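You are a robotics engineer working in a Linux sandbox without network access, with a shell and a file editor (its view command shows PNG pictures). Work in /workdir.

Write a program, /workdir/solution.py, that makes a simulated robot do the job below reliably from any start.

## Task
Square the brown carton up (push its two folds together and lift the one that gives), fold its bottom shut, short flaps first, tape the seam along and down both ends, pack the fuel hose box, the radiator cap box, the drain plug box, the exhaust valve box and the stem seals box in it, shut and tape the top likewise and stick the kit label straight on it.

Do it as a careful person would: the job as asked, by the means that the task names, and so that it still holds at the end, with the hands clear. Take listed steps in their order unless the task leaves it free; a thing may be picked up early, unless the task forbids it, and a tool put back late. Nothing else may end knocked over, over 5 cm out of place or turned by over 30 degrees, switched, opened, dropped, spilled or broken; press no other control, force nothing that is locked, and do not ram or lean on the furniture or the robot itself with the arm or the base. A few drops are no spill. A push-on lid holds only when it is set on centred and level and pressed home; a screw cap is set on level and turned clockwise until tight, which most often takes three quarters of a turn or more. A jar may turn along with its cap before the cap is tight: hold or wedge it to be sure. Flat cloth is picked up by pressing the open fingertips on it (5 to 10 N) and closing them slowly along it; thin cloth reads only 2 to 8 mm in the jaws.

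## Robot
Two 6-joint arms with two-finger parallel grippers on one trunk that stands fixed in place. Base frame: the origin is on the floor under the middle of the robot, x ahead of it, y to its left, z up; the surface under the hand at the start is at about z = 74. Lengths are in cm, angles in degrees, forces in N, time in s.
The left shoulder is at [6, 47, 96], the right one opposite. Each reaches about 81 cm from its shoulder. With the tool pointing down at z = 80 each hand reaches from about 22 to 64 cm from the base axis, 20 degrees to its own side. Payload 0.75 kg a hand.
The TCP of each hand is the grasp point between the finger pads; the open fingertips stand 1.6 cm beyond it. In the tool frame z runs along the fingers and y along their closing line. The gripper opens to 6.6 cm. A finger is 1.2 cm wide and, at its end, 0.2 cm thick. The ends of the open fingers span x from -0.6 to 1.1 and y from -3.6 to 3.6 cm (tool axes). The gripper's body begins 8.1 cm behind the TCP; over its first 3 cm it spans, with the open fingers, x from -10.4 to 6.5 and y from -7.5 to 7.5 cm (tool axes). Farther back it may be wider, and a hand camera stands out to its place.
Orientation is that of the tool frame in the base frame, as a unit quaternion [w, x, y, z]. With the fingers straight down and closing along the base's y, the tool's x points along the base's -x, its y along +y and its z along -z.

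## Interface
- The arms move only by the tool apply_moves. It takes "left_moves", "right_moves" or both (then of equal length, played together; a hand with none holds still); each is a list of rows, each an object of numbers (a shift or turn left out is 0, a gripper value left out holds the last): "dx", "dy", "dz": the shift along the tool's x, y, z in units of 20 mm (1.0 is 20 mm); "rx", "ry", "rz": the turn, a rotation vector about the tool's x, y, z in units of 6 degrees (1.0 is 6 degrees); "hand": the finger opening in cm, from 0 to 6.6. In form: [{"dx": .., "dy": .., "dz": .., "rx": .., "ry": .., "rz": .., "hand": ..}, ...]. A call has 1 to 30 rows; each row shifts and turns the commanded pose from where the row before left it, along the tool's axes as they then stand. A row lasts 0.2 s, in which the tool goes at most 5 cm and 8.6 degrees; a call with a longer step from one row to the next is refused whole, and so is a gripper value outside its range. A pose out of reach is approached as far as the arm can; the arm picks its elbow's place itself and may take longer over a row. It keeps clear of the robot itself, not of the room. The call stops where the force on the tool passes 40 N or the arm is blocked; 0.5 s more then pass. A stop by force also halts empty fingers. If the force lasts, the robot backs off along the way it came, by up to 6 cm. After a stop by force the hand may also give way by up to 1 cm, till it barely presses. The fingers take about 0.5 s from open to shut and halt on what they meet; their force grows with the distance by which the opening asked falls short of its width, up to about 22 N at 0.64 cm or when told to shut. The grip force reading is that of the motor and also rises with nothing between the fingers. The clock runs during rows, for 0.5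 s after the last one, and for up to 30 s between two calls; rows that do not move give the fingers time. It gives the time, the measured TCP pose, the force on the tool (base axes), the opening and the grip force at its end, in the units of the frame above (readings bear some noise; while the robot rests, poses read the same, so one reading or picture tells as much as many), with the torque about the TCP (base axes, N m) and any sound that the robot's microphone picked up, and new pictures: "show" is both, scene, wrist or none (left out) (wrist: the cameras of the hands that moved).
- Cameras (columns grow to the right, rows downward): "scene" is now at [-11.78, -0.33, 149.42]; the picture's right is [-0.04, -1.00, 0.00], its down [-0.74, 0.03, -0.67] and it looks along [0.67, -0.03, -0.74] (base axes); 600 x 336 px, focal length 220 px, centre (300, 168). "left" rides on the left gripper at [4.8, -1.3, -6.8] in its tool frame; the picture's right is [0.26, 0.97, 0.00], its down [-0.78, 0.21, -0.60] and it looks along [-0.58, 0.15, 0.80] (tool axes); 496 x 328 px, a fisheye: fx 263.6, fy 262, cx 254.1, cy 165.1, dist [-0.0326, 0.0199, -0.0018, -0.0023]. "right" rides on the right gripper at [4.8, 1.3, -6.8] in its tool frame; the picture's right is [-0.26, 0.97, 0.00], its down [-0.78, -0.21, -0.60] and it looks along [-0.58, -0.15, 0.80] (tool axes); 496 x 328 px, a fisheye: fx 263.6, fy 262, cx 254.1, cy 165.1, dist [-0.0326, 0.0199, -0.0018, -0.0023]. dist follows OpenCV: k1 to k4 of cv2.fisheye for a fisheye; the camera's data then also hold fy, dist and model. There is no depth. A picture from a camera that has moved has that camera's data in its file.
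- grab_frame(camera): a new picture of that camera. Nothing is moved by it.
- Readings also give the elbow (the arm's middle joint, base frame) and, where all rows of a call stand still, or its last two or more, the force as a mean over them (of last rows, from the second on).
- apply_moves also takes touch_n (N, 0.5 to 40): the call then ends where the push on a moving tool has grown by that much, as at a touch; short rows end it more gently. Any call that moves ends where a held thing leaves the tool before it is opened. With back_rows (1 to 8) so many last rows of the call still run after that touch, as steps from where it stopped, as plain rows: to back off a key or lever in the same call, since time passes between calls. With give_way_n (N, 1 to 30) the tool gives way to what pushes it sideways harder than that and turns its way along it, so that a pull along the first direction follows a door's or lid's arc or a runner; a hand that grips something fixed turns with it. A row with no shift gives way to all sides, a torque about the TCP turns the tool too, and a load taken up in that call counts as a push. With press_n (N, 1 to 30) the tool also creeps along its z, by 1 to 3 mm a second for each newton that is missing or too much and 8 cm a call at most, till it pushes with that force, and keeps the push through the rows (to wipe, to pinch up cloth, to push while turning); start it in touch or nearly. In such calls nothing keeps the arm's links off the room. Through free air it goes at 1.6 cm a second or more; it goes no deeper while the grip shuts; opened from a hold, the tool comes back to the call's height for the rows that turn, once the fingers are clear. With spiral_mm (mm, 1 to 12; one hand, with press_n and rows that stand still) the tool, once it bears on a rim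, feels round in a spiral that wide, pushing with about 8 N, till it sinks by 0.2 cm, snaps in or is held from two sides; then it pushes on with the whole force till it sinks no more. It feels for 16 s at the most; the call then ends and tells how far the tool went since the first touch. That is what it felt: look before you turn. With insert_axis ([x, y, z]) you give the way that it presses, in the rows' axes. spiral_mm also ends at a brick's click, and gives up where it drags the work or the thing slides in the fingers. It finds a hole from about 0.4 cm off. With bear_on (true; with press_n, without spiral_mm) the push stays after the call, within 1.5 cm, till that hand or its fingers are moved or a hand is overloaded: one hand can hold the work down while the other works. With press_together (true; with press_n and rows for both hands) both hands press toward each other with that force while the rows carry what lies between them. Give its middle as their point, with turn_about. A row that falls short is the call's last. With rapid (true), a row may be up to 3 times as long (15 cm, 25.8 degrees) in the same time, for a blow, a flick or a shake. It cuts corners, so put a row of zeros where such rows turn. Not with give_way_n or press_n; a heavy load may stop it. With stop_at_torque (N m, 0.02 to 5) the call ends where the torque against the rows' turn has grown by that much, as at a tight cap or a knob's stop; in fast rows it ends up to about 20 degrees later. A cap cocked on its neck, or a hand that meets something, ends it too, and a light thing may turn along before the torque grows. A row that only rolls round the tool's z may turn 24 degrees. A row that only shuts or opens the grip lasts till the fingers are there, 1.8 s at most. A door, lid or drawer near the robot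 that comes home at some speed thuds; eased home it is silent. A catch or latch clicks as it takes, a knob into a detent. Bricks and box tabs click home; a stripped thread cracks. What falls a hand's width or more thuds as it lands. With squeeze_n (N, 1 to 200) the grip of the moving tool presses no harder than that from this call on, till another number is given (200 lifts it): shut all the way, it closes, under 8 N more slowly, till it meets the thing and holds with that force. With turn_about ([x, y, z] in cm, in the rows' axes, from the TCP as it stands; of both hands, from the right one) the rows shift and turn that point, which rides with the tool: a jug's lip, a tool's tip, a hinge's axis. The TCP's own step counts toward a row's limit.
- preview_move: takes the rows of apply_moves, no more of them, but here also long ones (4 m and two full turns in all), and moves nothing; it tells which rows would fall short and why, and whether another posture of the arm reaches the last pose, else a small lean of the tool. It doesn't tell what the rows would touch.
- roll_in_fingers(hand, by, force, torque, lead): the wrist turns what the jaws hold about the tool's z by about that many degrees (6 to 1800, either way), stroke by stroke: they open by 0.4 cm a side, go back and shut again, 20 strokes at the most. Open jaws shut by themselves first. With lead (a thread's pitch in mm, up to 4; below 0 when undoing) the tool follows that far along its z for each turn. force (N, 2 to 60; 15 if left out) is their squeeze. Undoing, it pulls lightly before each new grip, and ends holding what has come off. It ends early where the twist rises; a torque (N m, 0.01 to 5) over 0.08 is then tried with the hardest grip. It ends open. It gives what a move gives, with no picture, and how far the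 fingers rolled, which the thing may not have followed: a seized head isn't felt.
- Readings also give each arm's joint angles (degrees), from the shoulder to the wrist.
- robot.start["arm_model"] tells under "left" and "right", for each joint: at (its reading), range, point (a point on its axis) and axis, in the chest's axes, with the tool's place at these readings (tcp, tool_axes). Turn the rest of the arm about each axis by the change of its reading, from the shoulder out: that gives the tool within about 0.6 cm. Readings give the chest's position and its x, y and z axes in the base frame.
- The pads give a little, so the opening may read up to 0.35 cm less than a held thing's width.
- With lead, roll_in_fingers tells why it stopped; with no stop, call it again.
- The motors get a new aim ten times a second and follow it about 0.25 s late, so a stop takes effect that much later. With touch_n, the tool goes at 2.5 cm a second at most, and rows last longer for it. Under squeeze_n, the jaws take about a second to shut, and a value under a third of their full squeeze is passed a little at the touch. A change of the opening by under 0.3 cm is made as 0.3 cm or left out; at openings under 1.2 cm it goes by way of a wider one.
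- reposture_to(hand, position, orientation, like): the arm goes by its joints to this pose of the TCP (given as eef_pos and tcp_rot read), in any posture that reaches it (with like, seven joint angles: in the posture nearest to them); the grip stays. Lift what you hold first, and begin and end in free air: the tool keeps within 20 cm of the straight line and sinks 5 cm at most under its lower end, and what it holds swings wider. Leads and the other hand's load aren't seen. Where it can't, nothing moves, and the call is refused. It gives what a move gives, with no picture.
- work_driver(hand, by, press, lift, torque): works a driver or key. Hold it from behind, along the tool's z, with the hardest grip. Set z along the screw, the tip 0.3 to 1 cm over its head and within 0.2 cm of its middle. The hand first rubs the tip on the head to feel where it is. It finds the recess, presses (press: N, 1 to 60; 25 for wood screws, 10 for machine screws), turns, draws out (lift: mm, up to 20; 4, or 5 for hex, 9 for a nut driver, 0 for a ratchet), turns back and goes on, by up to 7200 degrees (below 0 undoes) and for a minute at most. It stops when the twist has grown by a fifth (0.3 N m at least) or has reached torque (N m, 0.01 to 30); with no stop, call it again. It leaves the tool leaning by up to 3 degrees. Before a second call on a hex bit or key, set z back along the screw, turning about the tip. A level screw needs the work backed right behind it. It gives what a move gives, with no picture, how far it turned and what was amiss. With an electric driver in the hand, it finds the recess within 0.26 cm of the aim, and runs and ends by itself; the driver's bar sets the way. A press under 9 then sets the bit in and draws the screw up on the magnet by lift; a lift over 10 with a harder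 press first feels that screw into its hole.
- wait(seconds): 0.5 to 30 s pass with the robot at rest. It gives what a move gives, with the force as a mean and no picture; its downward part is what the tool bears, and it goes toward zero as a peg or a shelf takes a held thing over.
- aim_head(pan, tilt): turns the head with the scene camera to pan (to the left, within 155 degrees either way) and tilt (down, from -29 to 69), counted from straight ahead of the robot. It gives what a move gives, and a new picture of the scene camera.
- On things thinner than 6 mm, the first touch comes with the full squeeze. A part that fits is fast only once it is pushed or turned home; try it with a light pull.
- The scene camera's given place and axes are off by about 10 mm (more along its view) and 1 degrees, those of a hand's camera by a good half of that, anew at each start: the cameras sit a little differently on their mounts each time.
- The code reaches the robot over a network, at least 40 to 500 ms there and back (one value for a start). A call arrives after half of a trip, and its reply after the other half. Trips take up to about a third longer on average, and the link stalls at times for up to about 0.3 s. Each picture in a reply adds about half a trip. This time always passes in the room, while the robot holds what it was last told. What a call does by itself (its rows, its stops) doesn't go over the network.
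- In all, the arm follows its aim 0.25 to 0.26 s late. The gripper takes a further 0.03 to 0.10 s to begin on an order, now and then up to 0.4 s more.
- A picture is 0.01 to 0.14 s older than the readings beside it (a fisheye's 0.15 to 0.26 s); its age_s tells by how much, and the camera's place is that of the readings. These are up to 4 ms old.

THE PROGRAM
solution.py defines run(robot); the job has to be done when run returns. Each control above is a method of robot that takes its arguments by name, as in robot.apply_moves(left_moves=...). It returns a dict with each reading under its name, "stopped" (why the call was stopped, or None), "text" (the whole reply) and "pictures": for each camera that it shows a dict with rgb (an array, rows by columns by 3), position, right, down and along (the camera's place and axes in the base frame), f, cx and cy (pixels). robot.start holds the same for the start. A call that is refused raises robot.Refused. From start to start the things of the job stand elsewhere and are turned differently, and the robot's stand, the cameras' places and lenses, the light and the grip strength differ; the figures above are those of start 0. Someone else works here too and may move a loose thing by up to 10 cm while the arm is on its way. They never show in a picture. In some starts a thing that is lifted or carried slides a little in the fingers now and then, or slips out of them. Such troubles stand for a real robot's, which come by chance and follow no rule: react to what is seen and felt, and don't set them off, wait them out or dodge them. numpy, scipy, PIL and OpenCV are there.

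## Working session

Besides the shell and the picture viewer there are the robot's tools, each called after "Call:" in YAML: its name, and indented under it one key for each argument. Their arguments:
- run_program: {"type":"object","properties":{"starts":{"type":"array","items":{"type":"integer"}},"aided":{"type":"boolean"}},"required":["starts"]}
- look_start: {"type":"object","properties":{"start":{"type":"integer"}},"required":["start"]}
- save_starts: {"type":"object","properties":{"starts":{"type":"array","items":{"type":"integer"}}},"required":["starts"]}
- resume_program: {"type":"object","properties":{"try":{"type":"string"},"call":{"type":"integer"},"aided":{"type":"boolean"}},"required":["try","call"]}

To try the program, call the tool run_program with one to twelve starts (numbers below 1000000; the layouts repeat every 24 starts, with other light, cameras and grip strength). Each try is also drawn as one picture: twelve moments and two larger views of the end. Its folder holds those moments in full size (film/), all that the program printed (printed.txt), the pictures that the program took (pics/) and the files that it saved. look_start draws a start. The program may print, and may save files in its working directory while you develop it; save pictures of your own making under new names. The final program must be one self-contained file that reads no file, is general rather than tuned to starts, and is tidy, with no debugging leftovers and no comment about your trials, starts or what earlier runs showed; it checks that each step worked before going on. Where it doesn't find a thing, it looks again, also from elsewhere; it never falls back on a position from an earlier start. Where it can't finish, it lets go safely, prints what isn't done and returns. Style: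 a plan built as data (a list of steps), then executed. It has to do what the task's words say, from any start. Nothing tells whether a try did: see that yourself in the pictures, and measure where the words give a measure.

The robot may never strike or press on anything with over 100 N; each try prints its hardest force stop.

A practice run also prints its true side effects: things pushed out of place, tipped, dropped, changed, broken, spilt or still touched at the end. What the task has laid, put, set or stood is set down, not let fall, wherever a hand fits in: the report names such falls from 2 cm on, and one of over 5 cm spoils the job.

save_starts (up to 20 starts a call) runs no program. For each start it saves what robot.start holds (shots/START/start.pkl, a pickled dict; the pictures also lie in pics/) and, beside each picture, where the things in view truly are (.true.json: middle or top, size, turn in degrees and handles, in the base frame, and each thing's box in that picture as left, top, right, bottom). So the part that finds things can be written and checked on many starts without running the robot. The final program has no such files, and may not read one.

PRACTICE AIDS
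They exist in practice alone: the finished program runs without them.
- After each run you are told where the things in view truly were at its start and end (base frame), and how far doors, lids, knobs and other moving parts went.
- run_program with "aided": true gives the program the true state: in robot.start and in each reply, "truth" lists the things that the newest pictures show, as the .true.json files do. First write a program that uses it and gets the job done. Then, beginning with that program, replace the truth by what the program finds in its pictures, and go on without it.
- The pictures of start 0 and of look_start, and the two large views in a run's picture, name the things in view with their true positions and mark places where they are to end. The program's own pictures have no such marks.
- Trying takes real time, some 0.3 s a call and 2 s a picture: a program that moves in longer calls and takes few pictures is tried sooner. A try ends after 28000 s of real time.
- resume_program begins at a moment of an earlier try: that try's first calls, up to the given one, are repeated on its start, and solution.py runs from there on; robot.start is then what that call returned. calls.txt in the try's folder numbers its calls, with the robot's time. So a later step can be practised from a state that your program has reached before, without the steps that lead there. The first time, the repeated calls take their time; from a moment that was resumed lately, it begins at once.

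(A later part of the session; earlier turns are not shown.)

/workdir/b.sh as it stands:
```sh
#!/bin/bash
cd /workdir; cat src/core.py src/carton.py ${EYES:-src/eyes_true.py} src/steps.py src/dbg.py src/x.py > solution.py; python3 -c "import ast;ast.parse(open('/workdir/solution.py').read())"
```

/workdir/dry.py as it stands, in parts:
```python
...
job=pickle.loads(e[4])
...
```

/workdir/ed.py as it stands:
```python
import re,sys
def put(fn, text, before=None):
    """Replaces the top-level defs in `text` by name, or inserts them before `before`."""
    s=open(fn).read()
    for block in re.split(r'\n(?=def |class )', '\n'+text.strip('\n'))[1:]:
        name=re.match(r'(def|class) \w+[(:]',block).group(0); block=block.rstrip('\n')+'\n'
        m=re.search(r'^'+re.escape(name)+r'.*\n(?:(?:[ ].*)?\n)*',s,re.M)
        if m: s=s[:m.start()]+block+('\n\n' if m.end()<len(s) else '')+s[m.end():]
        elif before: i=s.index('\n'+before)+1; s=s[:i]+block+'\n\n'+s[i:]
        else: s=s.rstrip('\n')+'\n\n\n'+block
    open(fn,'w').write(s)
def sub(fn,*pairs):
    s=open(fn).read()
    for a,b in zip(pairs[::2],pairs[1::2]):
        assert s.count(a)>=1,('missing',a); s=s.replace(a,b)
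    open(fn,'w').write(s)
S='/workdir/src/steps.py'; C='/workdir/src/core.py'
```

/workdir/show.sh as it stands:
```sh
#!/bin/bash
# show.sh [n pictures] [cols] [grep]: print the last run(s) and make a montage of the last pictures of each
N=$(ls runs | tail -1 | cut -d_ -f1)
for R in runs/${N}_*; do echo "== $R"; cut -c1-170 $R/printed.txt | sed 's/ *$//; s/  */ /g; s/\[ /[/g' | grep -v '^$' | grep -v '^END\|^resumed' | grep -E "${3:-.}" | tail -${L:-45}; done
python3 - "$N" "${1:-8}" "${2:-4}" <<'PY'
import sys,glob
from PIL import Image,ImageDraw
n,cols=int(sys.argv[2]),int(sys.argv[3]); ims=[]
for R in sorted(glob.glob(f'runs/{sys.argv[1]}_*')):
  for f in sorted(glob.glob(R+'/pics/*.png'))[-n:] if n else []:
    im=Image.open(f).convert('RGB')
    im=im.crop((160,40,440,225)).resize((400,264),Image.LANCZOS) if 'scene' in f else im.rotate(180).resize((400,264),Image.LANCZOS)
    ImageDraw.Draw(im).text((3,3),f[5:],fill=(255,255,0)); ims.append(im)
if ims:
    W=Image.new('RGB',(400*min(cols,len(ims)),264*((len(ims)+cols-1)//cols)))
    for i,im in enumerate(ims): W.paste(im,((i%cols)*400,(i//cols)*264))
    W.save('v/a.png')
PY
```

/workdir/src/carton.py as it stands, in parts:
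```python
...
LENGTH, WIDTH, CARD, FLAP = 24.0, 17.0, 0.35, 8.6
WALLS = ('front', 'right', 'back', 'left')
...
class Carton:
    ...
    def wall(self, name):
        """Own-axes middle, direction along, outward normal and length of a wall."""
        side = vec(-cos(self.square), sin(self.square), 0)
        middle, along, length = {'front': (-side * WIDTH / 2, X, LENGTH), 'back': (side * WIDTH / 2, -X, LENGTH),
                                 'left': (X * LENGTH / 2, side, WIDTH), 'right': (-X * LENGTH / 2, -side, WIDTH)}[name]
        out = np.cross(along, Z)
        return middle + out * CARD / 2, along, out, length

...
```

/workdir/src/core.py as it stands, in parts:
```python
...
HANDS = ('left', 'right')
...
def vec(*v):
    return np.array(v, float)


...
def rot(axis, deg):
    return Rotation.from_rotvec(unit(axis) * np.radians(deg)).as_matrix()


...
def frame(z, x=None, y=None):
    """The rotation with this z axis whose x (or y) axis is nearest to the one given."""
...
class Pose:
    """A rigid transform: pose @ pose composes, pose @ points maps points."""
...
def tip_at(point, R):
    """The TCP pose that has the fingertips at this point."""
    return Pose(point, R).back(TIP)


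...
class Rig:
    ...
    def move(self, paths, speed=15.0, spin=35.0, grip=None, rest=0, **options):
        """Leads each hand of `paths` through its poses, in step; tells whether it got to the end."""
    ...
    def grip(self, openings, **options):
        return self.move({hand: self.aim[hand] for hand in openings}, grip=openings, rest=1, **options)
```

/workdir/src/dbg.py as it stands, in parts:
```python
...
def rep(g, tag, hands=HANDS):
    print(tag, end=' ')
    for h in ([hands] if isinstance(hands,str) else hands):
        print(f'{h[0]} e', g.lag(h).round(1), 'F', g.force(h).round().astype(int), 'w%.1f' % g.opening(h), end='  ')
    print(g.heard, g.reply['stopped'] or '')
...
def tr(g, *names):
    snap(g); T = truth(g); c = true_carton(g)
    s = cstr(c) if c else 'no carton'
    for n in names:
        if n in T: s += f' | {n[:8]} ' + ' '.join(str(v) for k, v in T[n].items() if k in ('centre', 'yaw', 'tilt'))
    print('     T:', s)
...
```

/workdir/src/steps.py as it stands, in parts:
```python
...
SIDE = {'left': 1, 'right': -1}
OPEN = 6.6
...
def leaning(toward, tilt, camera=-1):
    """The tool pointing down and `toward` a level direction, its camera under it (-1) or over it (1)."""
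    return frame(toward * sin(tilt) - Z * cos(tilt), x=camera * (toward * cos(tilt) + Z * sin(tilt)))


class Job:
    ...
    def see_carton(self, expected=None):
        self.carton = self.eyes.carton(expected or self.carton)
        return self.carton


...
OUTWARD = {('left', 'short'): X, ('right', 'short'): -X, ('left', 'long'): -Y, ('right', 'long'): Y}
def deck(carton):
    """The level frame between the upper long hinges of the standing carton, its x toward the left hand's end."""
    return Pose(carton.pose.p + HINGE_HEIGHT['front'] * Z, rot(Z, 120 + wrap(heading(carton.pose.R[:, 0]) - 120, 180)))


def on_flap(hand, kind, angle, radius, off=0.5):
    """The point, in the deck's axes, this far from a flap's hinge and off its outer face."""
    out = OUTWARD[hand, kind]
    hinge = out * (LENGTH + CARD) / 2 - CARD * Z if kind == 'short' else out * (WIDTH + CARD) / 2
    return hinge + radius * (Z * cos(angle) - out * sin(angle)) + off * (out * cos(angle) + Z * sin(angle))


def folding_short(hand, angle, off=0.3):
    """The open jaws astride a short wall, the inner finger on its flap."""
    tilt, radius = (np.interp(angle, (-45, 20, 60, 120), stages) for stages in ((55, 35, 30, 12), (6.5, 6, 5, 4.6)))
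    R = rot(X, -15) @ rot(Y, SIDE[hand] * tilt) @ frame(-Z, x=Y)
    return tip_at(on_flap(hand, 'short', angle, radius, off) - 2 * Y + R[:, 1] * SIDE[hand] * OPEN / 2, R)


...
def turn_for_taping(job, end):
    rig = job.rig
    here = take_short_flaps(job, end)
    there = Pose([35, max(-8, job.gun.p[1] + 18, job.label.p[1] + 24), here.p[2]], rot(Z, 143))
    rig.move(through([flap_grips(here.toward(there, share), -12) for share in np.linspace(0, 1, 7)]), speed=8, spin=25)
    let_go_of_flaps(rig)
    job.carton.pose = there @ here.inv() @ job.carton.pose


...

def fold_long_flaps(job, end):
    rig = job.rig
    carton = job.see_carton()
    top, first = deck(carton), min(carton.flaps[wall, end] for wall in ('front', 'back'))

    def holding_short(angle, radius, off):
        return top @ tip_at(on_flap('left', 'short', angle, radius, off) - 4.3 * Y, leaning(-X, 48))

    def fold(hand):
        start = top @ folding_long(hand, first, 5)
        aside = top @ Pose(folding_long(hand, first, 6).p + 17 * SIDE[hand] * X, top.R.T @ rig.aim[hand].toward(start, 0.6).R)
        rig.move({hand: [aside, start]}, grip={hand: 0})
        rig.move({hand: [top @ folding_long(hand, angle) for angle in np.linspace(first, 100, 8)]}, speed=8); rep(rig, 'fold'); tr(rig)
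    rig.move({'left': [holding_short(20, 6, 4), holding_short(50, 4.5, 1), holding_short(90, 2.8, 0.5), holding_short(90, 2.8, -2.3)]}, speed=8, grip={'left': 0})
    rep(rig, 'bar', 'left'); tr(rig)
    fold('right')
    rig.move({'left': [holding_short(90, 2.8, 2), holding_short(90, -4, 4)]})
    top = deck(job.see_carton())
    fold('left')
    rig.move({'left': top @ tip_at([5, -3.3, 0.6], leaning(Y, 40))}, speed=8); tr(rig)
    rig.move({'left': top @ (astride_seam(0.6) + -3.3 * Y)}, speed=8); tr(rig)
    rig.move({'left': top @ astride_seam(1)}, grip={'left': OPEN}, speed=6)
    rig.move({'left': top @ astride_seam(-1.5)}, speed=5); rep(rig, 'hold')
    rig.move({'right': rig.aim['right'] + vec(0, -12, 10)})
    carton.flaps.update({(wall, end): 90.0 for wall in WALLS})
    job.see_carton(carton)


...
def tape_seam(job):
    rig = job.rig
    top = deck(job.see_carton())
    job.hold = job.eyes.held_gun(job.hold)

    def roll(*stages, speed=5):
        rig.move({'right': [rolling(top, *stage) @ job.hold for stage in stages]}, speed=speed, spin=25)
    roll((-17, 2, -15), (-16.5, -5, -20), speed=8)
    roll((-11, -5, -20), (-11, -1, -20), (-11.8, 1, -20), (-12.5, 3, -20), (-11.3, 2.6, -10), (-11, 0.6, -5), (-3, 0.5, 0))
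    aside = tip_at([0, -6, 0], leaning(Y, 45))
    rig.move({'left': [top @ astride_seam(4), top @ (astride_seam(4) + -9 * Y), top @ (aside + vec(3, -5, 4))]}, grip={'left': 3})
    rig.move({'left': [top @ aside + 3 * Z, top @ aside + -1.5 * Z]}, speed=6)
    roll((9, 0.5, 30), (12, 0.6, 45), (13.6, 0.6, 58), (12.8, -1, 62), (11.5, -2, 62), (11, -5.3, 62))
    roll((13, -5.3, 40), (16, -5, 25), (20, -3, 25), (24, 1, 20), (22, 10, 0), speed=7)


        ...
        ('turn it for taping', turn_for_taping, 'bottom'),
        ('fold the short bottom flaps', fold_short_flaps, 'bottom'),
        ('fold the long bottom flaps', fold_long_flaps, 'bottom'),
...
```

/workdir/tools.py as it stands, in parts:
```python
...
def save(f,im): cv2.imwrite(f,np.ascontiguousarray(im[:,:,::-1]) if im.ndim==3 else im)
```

```bash
cd /workdir && L=70 ./show.sh 6 3
```

```text
== runs/066_start6
 T: p [35.2 -8.3 87.6] yaw 144 tilt 180 sq 88 B[r88 l52] T[]
bar l e [0.2 -0. 0.7] F [1 -1 5] w0.0
 T: p [32.1 -6.7 88.4] yaw 142 tilt 174 sq 88 B[r88 l120] T[]
fold l e [0.8 0.3 0.8] F [5 -4 8] w0.0 r e [-0.1 0.6 1.4] F [2 2 11] w0.0
 T: p [36. -4.6 88.2] yaw 157 tilt 177 sq 89 B[f88 r90 l125] T[b5]
 T: p [35.6 -4.3 87.6] yaw 158 tilt 180 sq 90 B[f89 r90 l90] T[]
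fold l e [1.4 1. 0.5] F [5 9 6] w0.0 r e [-0.1 0.3 0.6] F [-3 -4 9] w0.0
 T: p [33.8 -8.5 87.4] yaw 160 tilt 179 sq 89 B[f90 r90 b2 l90] T[f18]
 T: p [33.8 -8.7 87.4] yaw 160 tilt 178 sq 89 B[f90 r90 b2 l90] T[f18]
 T: p [33.5 -7.8 87.4] yaw 171 tilt 179 sq 90 B[f90 r90 b14 l90] T[f18]
hold l e [-0. 0.1 0.3] F [0 -1 2] w6.6 r e [-0. 0.2 0.2] F [0 0 4] w0.0
 T: p [32.8 -14.1 87.6] yaw -162 tilt 180 sq 88 B[f53 r88 b6 l89] T[]
@124 t211 fold the long bottom flaps
gun r e [-0.2 0.1 -0. ] F [-1 -2 3] w2.2
TROUBLE the right hand cannot reach [57. -6. 115.] ['take_gun:710', 'swing:155']
```

```bash
cd /workdir && cat > /tmp/e.py <<'EOF'
from ed import *
put(S,'''
def fold_short_flaps(job, end, creasing):
    """Folds both in; the `creasing` hands pinch theirs against the wall, so that it stays down."""
    rig = job.rig
    carton = job.see_carton()
    top, first = deck(carton), min(carton.flaps[wall, end] for wall in HANDS)
    start = {hand: top @ folding_short(hand, first, 4) for hand in HANDS}
    rig.move({hand: [start[hand] + 6 * Z, start[hand]] for hand in HANDS}, grip=dict.fromkeys(HANDS, OPEN))
    rig.move({hand: [top @ folding_short(hand, angle) for angle in np.linspace(first, 105, 8)] for hand in HANDS}, speed=8)
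    rig.move({hand: [top @ folding_short(hand, 125), top @ tip_at([SIDE[hand] * (LENGTH / 2 - 0.7), -2, -4.2], folding_short(hand, 125).R)]
              for hand in creasing}, speed=6)
    rig.grip(dict.fromkeys(creasing, 1.3), squeeze_n=200); rep(rig, 'pinch'); tr(rig)
    rig.grip(dict.fromkeys(creasing, OPEN))
    rig.move({hand: [top @ folding_short(hand, angle, 2) for angle in (90, 60, 30)] + [top @ folding_short(hand, 0, 5)] for hand in HANDS})
    carton.flaps.update({(wall, end): 90.0 if wall in creasing else 55.0 for wall in HANDS})
    job.see_carton()

def folding_long(hand, angle, off=0.5):
    tilt = np.interp(angle, (-40, 10), (55, 42))
    return tip_at(on_flap(hand, 'long', angle, 6, off), rot(Y, 18 * SIDE[hand]) @ leaning(-OUTWARD[hand, 'long'], tilt))

def astride_seam(y, z):
    return tip_at([6.5, y, z], leaning(-X, 42))

def holding_short(inside, z):
    """The right hand's lower finger lying flat on its short flap, this far in from the wall."""
    R = rot(Y, -62) @ frame(-Z, x=Y)
    return tip_at(vec(inside - LENGTH / 2, 4.3, z) - R[:, 1] * OPEN / 2, R)

def fold_long_flaps(job, end):
    rig = job.rig
    carton = job.see_carton()
    first = min(carton.flaps[wall, end] for wall in ('front', 'back'))

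    def fold(hands, x):
        top = deck(job.carton) @ Pose(x * X)
        start = {hand: folding_long(hand, first, 4.5) for hand in hands}
        corner = {hand: top @ Pose(start[hand].p + (19 * SIDE[hand] - x) * X, start[hand].R) for hand in hands}
        rig.move({hand: [corner[hand], top @ start[hand]] for hand in hands}, grip=dict.fromkeys(hands, 3))
        rig.move({hand: [top @ folding_long(hand, angle) for angle in np.linspace(first, 90, 8)] + [top @ folding_long(hand, 90, -1.5)]
                  for hand in hands}, speed=8); rep(rig, 'fold')
    if end == 'bottom':
        fold(HANDS, 0)
    else:
        top = deck(carton)
        rig.move({'right': [top @ holding_short(*at) for at in [(-1, 8), (4, 6), (4.5, 0.5), (4.5, -2)]]}, speed=8)
        rep(rig, 'bar', 'right'); tr(rig)
        fold(['left'], -5)
        rig.move({'right': [top @ holding_short(*at) for at in [(4.5, 2), (-6, 4)]]})
        job.see_carton()
        fold(['right'], -2)
    carton.flaps.update({(wall, end): 90.0 for wall in WALLS})
    top = deck(job.see_carton(carton))
    rig.move({'left': [top @ folding_long('left', angle, 2) for angle in (90, 65, 40)] + [top @ astride_seam(-2.5, 8)]}, grip={'left': OPEN})
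    rig.move({'left': [top @ astride_seam(*at) for at in [(-1.8, 4.5), (-0.4, 2.5), (0, 0.5), (0, -1.5)]]}, speed=6); rep(rig, 'hold')
    rig.move({'right': rig.aim['right'] + vec(0, -12, 10)})
    job.see_carton()
''','def fold_long_flaps')
sub(S,"fold_short_flaps, 'bottom')","fold_short_flaps, 'bottom', HANDS)","Pose([35, max(-8","Pose([36, max(-8",
"[top @ astride_seam(4), top @ (astride_seam(4) + -9 * Y), top","[top @ astride_seam(0, 4), top @ astride_seam(-9, 4), top")
EOF
python3 /tmp/e.py; ./b.sh; ./dry.py 061 88;  ./dry.py 061 88 x
```

```text
   lean ('right', 9) fold_short_flaps:618
   lean ('right', 4) fold_short_flaps:624
dry ok
   lean ('right', 16) fold_short_flaps:618
   lean ('right', 7) fold_short_flaps:619
   lean ('right', 12) fold_short_flaps:624
fold the short bottom flaps 10 left fold_short_flaps:618 [86.0, -7.0, 127.0, -54.0, 51.0, 165.0]
dry ok
```

```bash
cd /workdir && python3 -c "
from ed import *
sub(S,'4.3, z) - R[:, 1]','4.3, z) + R[:, 1]')"; ./b.sh
```

```text
(no output)
```

Call:
resume_program:
  try: "061_start6"
  call: 88
  aided: true

```text
start 6: the program ran to its end; ended at 309 s after 87 calls; force stops 0; side effects: none; picture: runs/067_start6/film.png
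truly, at the start (base frame, cm): brown carton middle [43.5, -1.5, 74.2], turned -90.0 degrees; fuel hose box middle [44.0, 20.5, 76.0], turned -93.0 degrees; brown carton inside top [39.0, -1.5, 82.8], turned -90.0 degrees; radiator cap box middle [34.8, 38.8, 76.0], turned -96.0 degrees; drain plug box middle [62.0, 18.9, 75.3], turned -63.0 degrees; exhaust valve box middle [52.5, 25.9, 75.4], turned 75.0 degrees; stem seals box middle [42.1, 39.4, 75.1], turned 74.0 degrees; kit label middle [58.5, -50.5, 81.5], turned -90.0 degrees; brown carton back bottom flap middle [34.1, -18.5, 75.2], turned to 0.0 degrees (shut 90.0, open 0.0); brown carton front bottom flap middle [34.1, -1.5, 74.2], turned to 0.0 degrees (shut 90.0, open 0.0); brown carton back wall middle [43.5, -18.5, 75.2], turned to 178.0 degrees (shut 90.0, open 0.0); brown carton left bottom flap middle [34.5, 2.0, 74.9], turned to 0.0 degrees (shut 90.0, open 0.0); brown carton left wall middle [43.5, 2.0, 74.9], turned to 2.0 degrees (shut 90.0, open 0.0); brown carton back top flap middle [52.9, -18.5, 75.2], turned to 0.0 degrees (shut 90.0, open 0.0); brown carton front top flap middle [52.9, -1.5, 74.2], turned to 0.0 degrees (shut 90.0, open 0.0); brown carton left top flap middle [52.5, 2.0, 74.9], turned to 0.0 degrees (shut 90.0, open 0.0)
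truly, at the end (base frame, cm): brown carton middle [31.2, -16.2, 87.6], turned -31.0 degrees; fuel hose box middle [33.9, 52.2, 76.0], turned -90.0 degrees; brown carton inside top [35.6, -8.7, 92.1], turned -31.0 degrees; radiator cap box middle [34.8, 38.8, 76.0], turned -96.0 degrees; drain plug box middle [60.0, 48.6, 75.3], turned -89.0 degrees; exhaust valve box middle [47.8, 56.1, 75.4], turned -178.0 degrees; stem seals box middle [42.1, 39.4, 75.1], turned 74.0 degrees; kit label middle [58.5, -50.5, 81.5], turned -90.0 degrees; brown carton front bottom flap middle [33.4, -12.5, 92.7], turned to 90.5 degrees (shut 90.0, open 0.0); brown carton right bottom flap middle [42.7, -12.8, 91.9], turned to 95.7 degrees (shut 90.0, open 0.0); brown carton right wall middle [46.3, -15.1, 87.6], turned to 88.0 degrees (shut 90.0, open 0.0); brown carton front top flap middle [31.2, -16.1, 78.3], turned to 1.7 degrees (shut 90.0, open 0.0); red tape gun middle [36.8, -48.3, 76.9], turned 93.0 degrees; brown carton back bottom flap middle [38.3, -5.3, 92.7], turned to 90.4 degrees (shut 90.0, open 0.0); brown carton left bottom flap middle [29.0, -5.0, 91.7], turned to 98.3 degrees (shut 90.0, open 0.0); brown carton right top flap middle [46.3, -15.1, 78.7], turned to 0.4 degrees (shut 90.0, open 0.0)
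truly, parts that move: brown carton back bottom flap turns from 90 (shut) to 0 (open) degrees: 0 at the start, -1.5 to 90.5 on the way, 90.4 at the end; brown carton front bottom flap turns from 90 (shut) to 0 (open) degrees: 0 at the start, -1.4 to 90.6 on the way, 90.5 at the end; brown carton back wall turns from 90 (shut) to 0 (open) degrees: 178 at the start, 90.3 to 178 on the way, 92 at the end; brown carton left bottom flap turns from 90 (shut) to 0 (open) degrees: 0 at the start, -10.6 to 167.4 on the way, 98.3 at the end; brown carton left wall turns from 90 (shut) to 0 (open) degrees: 2 at the start, 2 to 89.7 on the way, 88 at the end; brown carton back top flap turns from 90 (shut) to 0 (open) degrees: 0 at the start, -3.3 to 4.6 on the way, 1.6 at the end; brown carton front top flap turns from 90 (shut) to 0 (open) degrees: 0 at the start, -0.7 to 5 on the way, 1.7 at the end; brown carton left top flap turns from 90 (shut) to 0 (open) degrees: 0 at the start, -0.5 to 0 on the way, -0.5 at the end
```

```bash
cd /workdir && L=70 ./show.sh 6 3
```

```text
== runs/067_start6
 T: p [35.3 0.8 87.6] yaw 93 tilt 180 sq 88 B[r-4 l-2] T[]
flaps l e [-0.1 0.1 0. ] F [0 1 4] w0.3 r e [-0. 0.1 -0.1] F [1 0 4] w0.3
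@94 t169 turn it for taping
 T: p [36.2 -8.3 87.6] yaw 145 tilt 180 sq 87 B[r-4 l-3] T[]
 lean ('right', 12) fold_short_flaps:618
 !! stop at call 99 row 1 (left hand): the held thing left the tool; the commanded p
pinch l e [-0.2 -0.2 0.5] F [-2 -2 10] w1.2 r e [0.4 -0.4 0.3] F [-2 -6 1] w1.3
 T: p [36.4 -8.7 87.7] yaw 145 tilt 180 sq 89 B[r164 l167] T[]
 lean ('right', 7) fold_short_flaps:624
 T: p [36.1 -8.2 87.6] yaw 144 tilt 180 sq 88 B[r108 l107] T[]
@106 t184 fold the short bottom flaps
 T: p [36.1 -8.2 87.6] yaw 144 tilt 180 sq 88 B[r108 l107] T[]
fold l e [0. -0.6 2.8] F [2 -1 15] w2.9 r e [0.2 0.5 2.1] F [-1 -2 16] w2.9
 T: p [36.3 -7.9 87.6] yaw 149 tilt 180 sq 88 B[f91 r96 b90 l98] T[b2]
hold l e [0.1 -0.3 2.7] F [-8 10 25] w6.6 r e [0.3 0.5 2.1] F [-2 -6 20] w2.9
 T: p [35.9 -8.6 87.6] yaw 149 tilt 180 sq 88 B[f85 r96 b90 l98] T[f5 b-3]
@115 t208 fold the long bottom flaps
gun r e [-0.2 0. 0.1] F [-1 0 5] w2.2
@122 t231 take the tape gun
 T: p [35.9 -8.7 87.6] yaw 149 tilt 180 sq 88 B[f85 r96 b90 l98] T[f5]
hold [3. 17.2 0.1] [2.9 1.9 -0.7]
#126 r[-0. -0. -0.5] roller [-16.9 0.2 1.6] lean -15 c [35.9 -8.7] 88 B[f85 r96 b90 l98] T[f5]
#128 r[-0.2 0. -0.3] roller [-16.5 -0.3 -5. ] lean -20 c [35.9 -8.7] 88 B[f85 r96 b90 l98] T[f5]
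#130 r[0.7 -1.1 -0.3] roller [-13.6 0.2 -5.8] lean -15 c [35.9 -8.7] 88 B[f85 r96 b90 l98] T[]
#132 r[0.9 -0.8 -0.1] heard: rip roller [-13.6 -0.1 -1.7] lean -15 c [35.9 -8.7] 88 B[f85 r96 b90 l98] T[f5]
#134 r[0.3 -0.2 0.2] roller [-13.1 -0.4 0.9] lean -17 c [35.9 -8.7] 88 B[f84 r96 b90 l98] T[f5]
#136 r[0. 0. 0.1] roller [-13. -0.3 3. ] lean -18 c [35.9 -8.7] 88 B[f84 r96 b90 l98] T[f5]
#138 r[-0. -0.1 -0.2] roller [-11.3 -0.1 2.2] lean -10 c [35.9 -8.6] 88 B[f85 r96 b90 l98] T[f5]
#140 r[-0.2 -0.1 1. ] heard: rip roller [-10.8 -0.3 1.3] lean -6 c [35.9 -8.6] 88 B[f90 r96 b90 l98] T[f5]
#142 r[-0.1 -0.1 1.5] heard: rip, rip roller [-2.8 -0.4 1.4] lean -1 c [35.9 -8.6] 88 B[f90 r96 b90 l98] T[f5]
#146 r[0.2 -0.1 1.2] heard: rip roller [5.1 2.1 1.5] lean 38 c [36.1 -8.5] 88 B[f90 r96 b90 l98] T[]
#148 r[0.1 0.1 0.8] roller [8.5 1.8 1.4] lean 51 c [36.1 -8.4] 88 B[f90 r96 b90 l98] T[]
#150 r[0. 0.1 0.5] heard: snap roller [10.3 2. 1.4] lean 64 c [36.1 -8.4] 88 B[f90 r96 b90 l98] T[]
#152 r[-0.1 0.1 1.1] roller [9. 1.9 1.4] lean 71 c [36.1 -8.4] 88 B[f90 r96 b90 l98] T[]
#154 r[-0.2 0.1 1.6] roller [7.6 2.1 1.4] lean 72 c [36.1 -8.4] 88 B[f90 r96 b90 l98] T[]
#156 r[-0.1 0.3 1.6] roller [5.9 4.2 1.7] lean 85 c [36.1 -8.5] 88 B[f90 r96 b90 l98] T[]
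#158 r[0.4 0. 2.7] roller [5. 4.6 1.9] lean 66 c [36. -8.6] 88 B[f90 r96 b90 l98] T[]
#160 r[0.7 -0.2 3.1] roller [5.9 5.3 1.9] lean 55 c [35.9 -8.9] 88 B[f90 r96 b90 l98] T[]
#162 r[0.3 0.2 1.5] roller [11.2 5.5 1.9] lean 52 c [35.8 -8.9] 88 B[f90 r96 b90 l98] T[]
#164 r[-0.2 0.2 0.2] roller [23.5 3.3 -0.4] lean 17 c [35.9 -8.7] 88 B[f90 r96 b90 l98] T[]
#166 r[-0.1 0.2 0.2] roller [22.4 3.2 9.1] lean -3 c [35.9 -8.7] 88 B[f90 r96 b90 l98] T[]
@166 t278 tape the bottom
down r e [-0. -0.2 -0. ] F [-3 2 0] w2.2
 T: p [35.8 -8.9 87.6] yaw 149 tilt 180 sq 88 B[f90 r96 b90 l98] T[] | red tape [36.8, -48.3, 76.9] 93.0 0
@175 t309 lay the gun down
```

```bash
cd /workdir && cat > pic.sh <<'EOF'
#!/bin/bash
# pic.sh RUN cols idx... (negative indices into the pictures of the run)
R=$(ls -d runs/$1*|head -1); shift
python3 - $R "$@" <<'PY'
import sys,glob
from PIL import Image,ImageDraw
fs=sorted(glob.glob(sys.argv[1]+'/pics/*.png')); cols=int(sys.argv[2]); fs=[fs[int(i)] for i in sys.argv[3:]]
W=Image.new('RGB',(400*cols,290*((len(fs)+cols-1)//cols)))
for i,f in enumerate(fs):
    im=Image.open(f).convert('RGB'); im=(im.crop((165,25,455,235)) if 'scene' in f else im.rotate(180)).resize((400,290),Image.LANCZOS); ImageDraw.Draw(im).text((3,3),f[-13:],fill=(255,255,0)); W.paste(im,((i%cols)*400,(i//cols)*290))
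W.save('v/a.png')
PY
EOF
chmod +x pic.sh; ./pic.sh 067 3 -13 -12 -1
```

```text
(no output)
```

View /workdir/v/a.png

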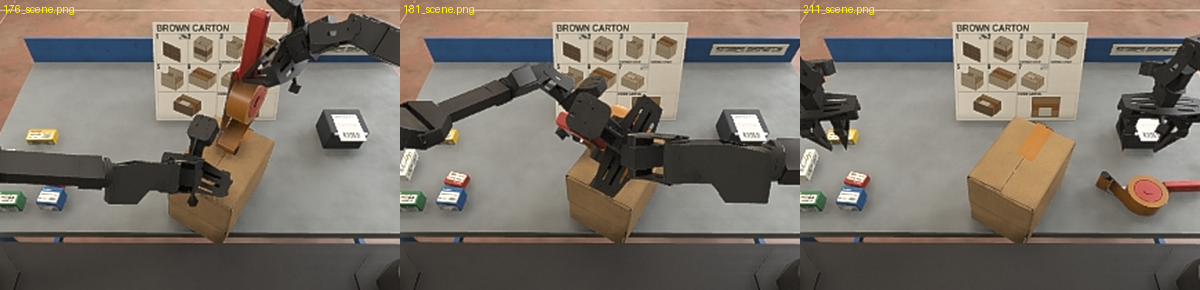

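```bash
cd /workdir; ls; wc -l src/*.py; cat b.sh; cat src/core.py
```

```text
b.sh
dry.py
ed.py
film.sh
ik1.py
lay.py
mont.py
old
pic.sh
pics
runs
shots
show.sh
solution.py
src
start0
t.py
tools.py
v
   30 src/carton.py
  290 src/core.py
  130 src/dbg.py
    8 src/e1.py
   28 src/e2.py
   81 src/explore_base.py
   28 src/eyes_true.py
   55 src/gun.py
  415 src/steps.py
    1 src/x.py
 1066 total
#!/bin/bash
cd /workdir; cat src/core.py src/carton.py ${EYES:-src/eyes_true.py} src/steps.py src/dbg.py src/x.py > solution.py; python3 -c "import ast;ast.parse(open('/workdir/solution.py').read())"
import re
from itertools import product

import numpy as np
import cv2
from scipy.optimize import least_squares
from scipy.spatial.transform import Rotation

X, Y, Z = np.eye(3)
TABLE = 74.0
HANDS = ('left', 'right')


class Trouble(Exception):
    """A step did not work."""


def require(fact, complaint):
    if not fact:
        raise Trouble(complaint)


# ---------------------------------------------------------------- geometry

def vec(*v):
    return np.array(v, float)


def unit(v):
    v = np.asarray(v, float)
    return v / np.linalg.norm(v)


def sin(deg):
    return np.sin(np.radians(deg))


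def cos(deg):
    return np.cos(np.radians(deg))


def heading(v):
    return np.degrees(np.arctan2(v[1], v[0]))


def wrap(deg, period=360):
    return (deg + period / 2) % period - period / 2


def rot(axis, deg):
    return Rotation.from_rotvec(unit(axis) * np.radians(deg)).as_matrix()


def turn_vector(R):
    return np.degrees(Rotation.from_matrix(R).as_rotvec())


def turn_matrix(v):
    return Rotation.from_rotvec(np.radians(v)).as_matrix()


def frame(z, x=None, y=None):
    """The rotation with this z axis whose x (or y) axis is nearest to the one given."""
    z = unit(z)
    if x is None:
        x = np.cross(y, z)
    x = unit(np.asarray(x, float) - z * np.dot(x, z))
    return np.column_stack([x, np.cross(z, x), z])


class Pose:
    """A rigid transform: pose @ pose composes, pose @ points maps points."""

    def __init__(self, p=(0, 0, 0), R=np.eye(3)):
        self.p, self.R = np.array(p, float), np.array(R, float)

    def __matmul__(self, other):
        if isinstance(other, Pose):
            return Pose(self.p + self.R @ other.p, self.R @ other.R)
        return np.asarray(other, float) @ self.R.T + self.p

    def __add__(self, shift):
        return Pose(self.p + shift, self.R)

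    def inv(self):
        return Pose(-self.R.T @ self.p, self.R.T)

    def back(self, distance):
        return self + -distance * self.R[:, 2]

    def turned(self, axis, deg, about=None):
        about = self.p if about is None else np.asarray(about, float)
        R = rot(axis, deg)
        return Pose(about + R @ (self.p - about), R @ self.R)

    def toward(self, other, share):
        turn = turn_vector(self.R.T @ other.R)
        return Pose(self.p + share * (other.p - self.p), self.R @ turn_matrix(share * turn))

    def gap(self, other):
        return np.linalg.norm(self.p - other.p), np.linalg.norm(turn_vector(self.R.T @ other.R))


DOWN = frame(-Z, x=-X)
TIP = 1.6


def tip_at(point, R):
    """The TCP pose that has the fingertips at this point."""
    return Pose(point, R).back(TIP)


# ---------------------------------------------------------------- arms

SHOULDER = {'left': vec(6, 47, 96), 'right': vec(6, -47, 96)}
MIRROR = {'left': -1, 'right': 1}
UPPER_ARM, FOREARM, WRIST_TO_TCP, CRANK = 30.585, 30.0, 19.98, 11.227
JOINT_RANGE = np.array([[-175, 175], [-104, 70], [16, 178], [-175, 175], [-105, 126], [-175, 175]], float)


def joints_for(hand, pose, near=None):
    """The six joint angles for a TCP pose (wrist posture nearest to `near`), or None."""
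    wrist = pose.back(WRIST_TO_TCP).p - SHOULDER[hand]
    d = np.linalg.norm(wrist)
    if not 8 < d < UPPER_ARM + FOREARM:
        return None
    swing = heading(wrist)
    lean = heading((wrist[2], np.hypot(*wrist[:2])))
    upper = lean - CRANK - np.degrees(np.arccos((UPPER_ARM**2 + d * d - FOREARM**2) / (2 * UPPER_ARM * d)))
    fore = lean + np.degrees(np.arccos((FOREARM**2 + d * d - UPPER_ARM**2) / (2 * FOREARM * d)))
    M = (rot(Z, swing) @ rot(Y, fore)).T @ pose.R
    roll, bend, spin = heading(M[:, 2]), np.degrees(np.arccos(np.clip(M[2, 2], -1, 1))), heading((-M[2, 0], M[2, 1]))
    m = MIRROR[hand]
    q = vec(m * swing, upper, fore - upper, m * roll, bend, m * spin)
    if near is not None and abs(wrap(q[3] - near[3])) > 90:
        q[3:] = wrap(q[3] + 180), -bend, wrap(q[5] + 180)
    if near is not None:
        q[[3, 5]] = near[[3, 5]] + wrap(q[[3, 5]] - near[[3, 5]])
    return q


def pose_for(hand, q):
    """The TCP pose at these joint angles."""
    m = MIRROR[hand]
    swing = rot(Z, m * q[0])
    fore = swing @ rot(Y, q[1] + q[2])
    wrist = SHOULDER[hand] + UPPER_ARM * swing @ rot(Y, q[1] + CRANK) @ Z + FOREARM * fore @ Z
    return Pose(wrist, fore @ rot(Z, m * q[3]) @ rot(Y, q[4]) @ rot(Z, m * q[5])).back(-WRIST_TO_TCP)


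def swing(hand, start, goal, steps=12):
    """The poses on the way from start to goal when all joints turn evenly."""
    a, b = joints_for(hand, start), joints_for(hand, goal)
    if a is None or b is None:
        raise Trouble(f'the {hand} hand cannot reach {np.round(goal.p)}')
    return [pose_for(hand, a + (b - a) * (i + 1) / steps) for i in range(steps)]


def within_reach(hand, pose):
    """The pose, leant about the fingertips as far as it takes to keep the elbow bent."""
    tips = pose.back(-TIP).p
    for lean in range(35):
        leant = pose.turned(np.cross(pose.R[:, 2], tips - SHOULDER[hand]), lean, tips)
        if np.linalg.norm(leant.back(WRIST_TO_TCP).p - SHOULDER[hand]) < 59.5:
            if lean: LEANS.append((hand, lean))
            return leant
    return pose


def joint_room(q):
    """How many degrees the joints stay off their nearest limit."""
    return -99.0 if q is None else float(min((q - JOINT_RANGE[:, 0]).min(), (JOINT_RANGE[:, 1] - q).min()))


def in_step(paths, shift, turn):
    """Cuts the hands' paths into equally many short steps; wide turns go the way that suits the wrist's joints."""
    steps = {hand: [] for hand in paths}
    for leg in range(1, max(map(len, paths.values()))):
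        ends = {hand: (path[min(leg, len(path)) - 1], path[min(leg, len(path) - 1)]) for hand, path in paths.items()}
        count = max(1, int(np.ceil((np.array([a.gap(b) for a, b in ends.values()]) / (shift, turn)).max() - 1e-6)))
        for hand, (a, b) in ends.items():
            line = [a.toward(b, (i + 1) / count) for i in range(count)]
            turns = swing(hand, a, b, count) if a.gap(b)[1] > 25 else line
            steps[hand] += [Pose(at.p, turned.R) for at, turned in zip(line, turns)]
    return steps


def sag_and_friction(hand, q, load):
    """Per joint, in degrees: how far gravity bends it off its command, and how far friction holds it back."""
    m = MIRROR[hand]
    fore = rot(Z, m * q[0]) @ rot(Y, q[1] + q[2])
    tool = pose_for(hand, q).R[:, 2]
    levers = vec(sin(q[1] + CRANK), sin(q[1] + q[2]), tool @ rot(Z, m * q[0]) @ X)
    shoulder = levers @ (vec(1.13, 0.68, 0.29) + load * vec(0.29, 0.29, 0.19))
    elbow = levers @ (vec(0, 0.44, 0) + load * vec(0, 0.29, 0.19))
    droop = np.cross(Z, tool)
    sag = vec(0, shoulder, elbow, 0.4 * m * droop @ fore[:, 2], 0.13 * droop @ fore @ rot(Z, m * q[3]) @ Y, 0)
    return sag, vec(0.15, 0.35 + 0.48 * abs(shoulder), 0.1 + 0.8 * abs(elbow), 0.15, 0.15, 0.15)


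class Rig:
    """The robot, driven by absolute poses; the commands lead the soft joints by their sag and friction."""

    def __init__(self, robot):
        self.robot, self.reply = robot, robot.start
        self.load = dict.fromkeys(HANDS, 0.0)
        self.heard = ''
        self.aim = {hand: self.pose(hand) for hand in HANDS}
        self.sent = dict(self.aim)
        self.lead = {hand: np.zeros(6) for hand in HANDS}

    def _rebase(self):
        """After a stop, commands both hands anew to where they stand."""
        for hand in HANDS:
            try:
                self.anchor(hand, self.pose(hand), self.joints(hand))
            except self.robot.Refused:
                self.aim[hand] = self.sent[hand] = self.pose(hand); print('REFUSED')

    def pose(self, hand):
        w, x, y, z = self.reply[hand + '_tcp_rot']
        return Pose(self.reply[hand + '_eef_pos'], Rotation.from_quat([x, y, z, w]).as_matrix())

    def joints(self, hand):
        return np.delete(self.reply[hand + '_joint angles'], 2)

    def force(self, hand):
        return np.array(self.reply[hand + '_force'])

    def opening(self, hand):
        return self.reply[hand + '_gripper_width']

    def lag(self, hand):
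        """By how much something holds the hand back from its aim."""
        return self.pose(hand).p - self.aim[hand].p

    def anchor(self, hand, pose, near=None):
        """Goes to a pose in free air by an absolute command, from which later rows count."""
        q = joints_for(hand, pose, near)
        sent = pose_for(hand, q - sag_and_friction(hand, q, self.load[hand])[0])
        x, y, z, w = Rotation.from_matrix(sent.R).as_quat()
        self.reply = self.robot.reposture_to(hand=hand, position=sent.p.tolist(), orientation=[w, x, y, z],
                                             like=np.insert(q, 2, 0).tolist())
        self.aim[hand], self.sent[hand], self.lead[hand] = pose, sent, np.zeros(6)

    def _command(self, hand, track):
        """The commands that make the hand follow a track of poses."""
        q, commands = joints_for(hand, self.aim[hand], self.joints(hand)), []
        for pose in track:
            before, q = q, joints_for(hand, pose, q)
            if joint_room(q) < 2:
                raise Trouble(f'the {hand} hand cannot reach {np.round(pose.p)} {q}')
            sag, friction = sag_and_friction(hand, q, self.load[hand])
            self.lead[hand] = np.clip(self.lead[hand] + (q - before) / 0.25, -1, 1)
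            commands.append(pose_for(hand, q - sag + friction * self.lead[hand]))
        return commands

    def move(self, paths, speed=15.0, spin=35.0, grip=None, rest=0, **options):
        """Leads each hand of `paths` through its poses, in step; tells whether it got to the end."""
        paths = {hand: [self.aim[hand]] + [within_reach(hand, pose) for pose in np.atleast_1d(path)] for hand, path in paths.items()}
        tracks = in_step(paths, 0.2 * speed, 0.2 * spin)
        commands = in_step({hand: [self.sent[hand]] + self._command(hand, tracks[hand]) for hand in paths}, 4.8, 8.3)
        rows = {}
        for hand, poses in commands.items():
            poses = [self.sent[hand]] + poses + poses[-1:] * rest
            rows[hand] = [self._row(a.inv() @ b, (grip or {}).get(hand)) for a, b in zip(poses, poses[1:])]
            self.aim[hand], self.sent[hand] = paths[hand][-1], poses[-1]
        self.heard = ''
        for first in range(0, len(poses) - 1, 30):
            self.reply = self.robot.apply_moves(**{hand + '_moves': rows[hand][first:first + 30] for hand in rows}, **options)
            self.heard += ' '.join(line for line in self.reply['text'].splitlines() if line.startswith('heard'))
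            stop = self.reply['stopped'] or ('out of reach' if 'out of reach' in self.reply['text'] else '')
            if stop:
                aims = dict(self.aim)
                self._rebase()
                require('left the tool' in stop or 'touch_n' in options, f'a move was stopped: {stop}')
                if 'touch_n' in options:
                    return False
                done = (first + int(re.search(r'row (\d+)', stop)[1])) / len(poses)
                onward = {hand: track[int(done * len(track)):] for hand, track in tracks.items()}
                return self.move(aims | onward, speed=speed, spin=spin, grip=grip, rest=rest, **options)
        return True

    @staticmethod
    def _row(step, opening):
        row = dict(zip(('dx', 'dy', 'dz', 'rx', 'ry', 'rz'), map(float, [*step.p / 2, *turn_vector(step.R) / 6])))
        return row if opening is None else {**row, 'hand': float(opening)}

    def grip(self, openings, **options):
        return self.move({hand: self.aim[hand] for hand in openings}, grip=openings, rest=1, **options)
```

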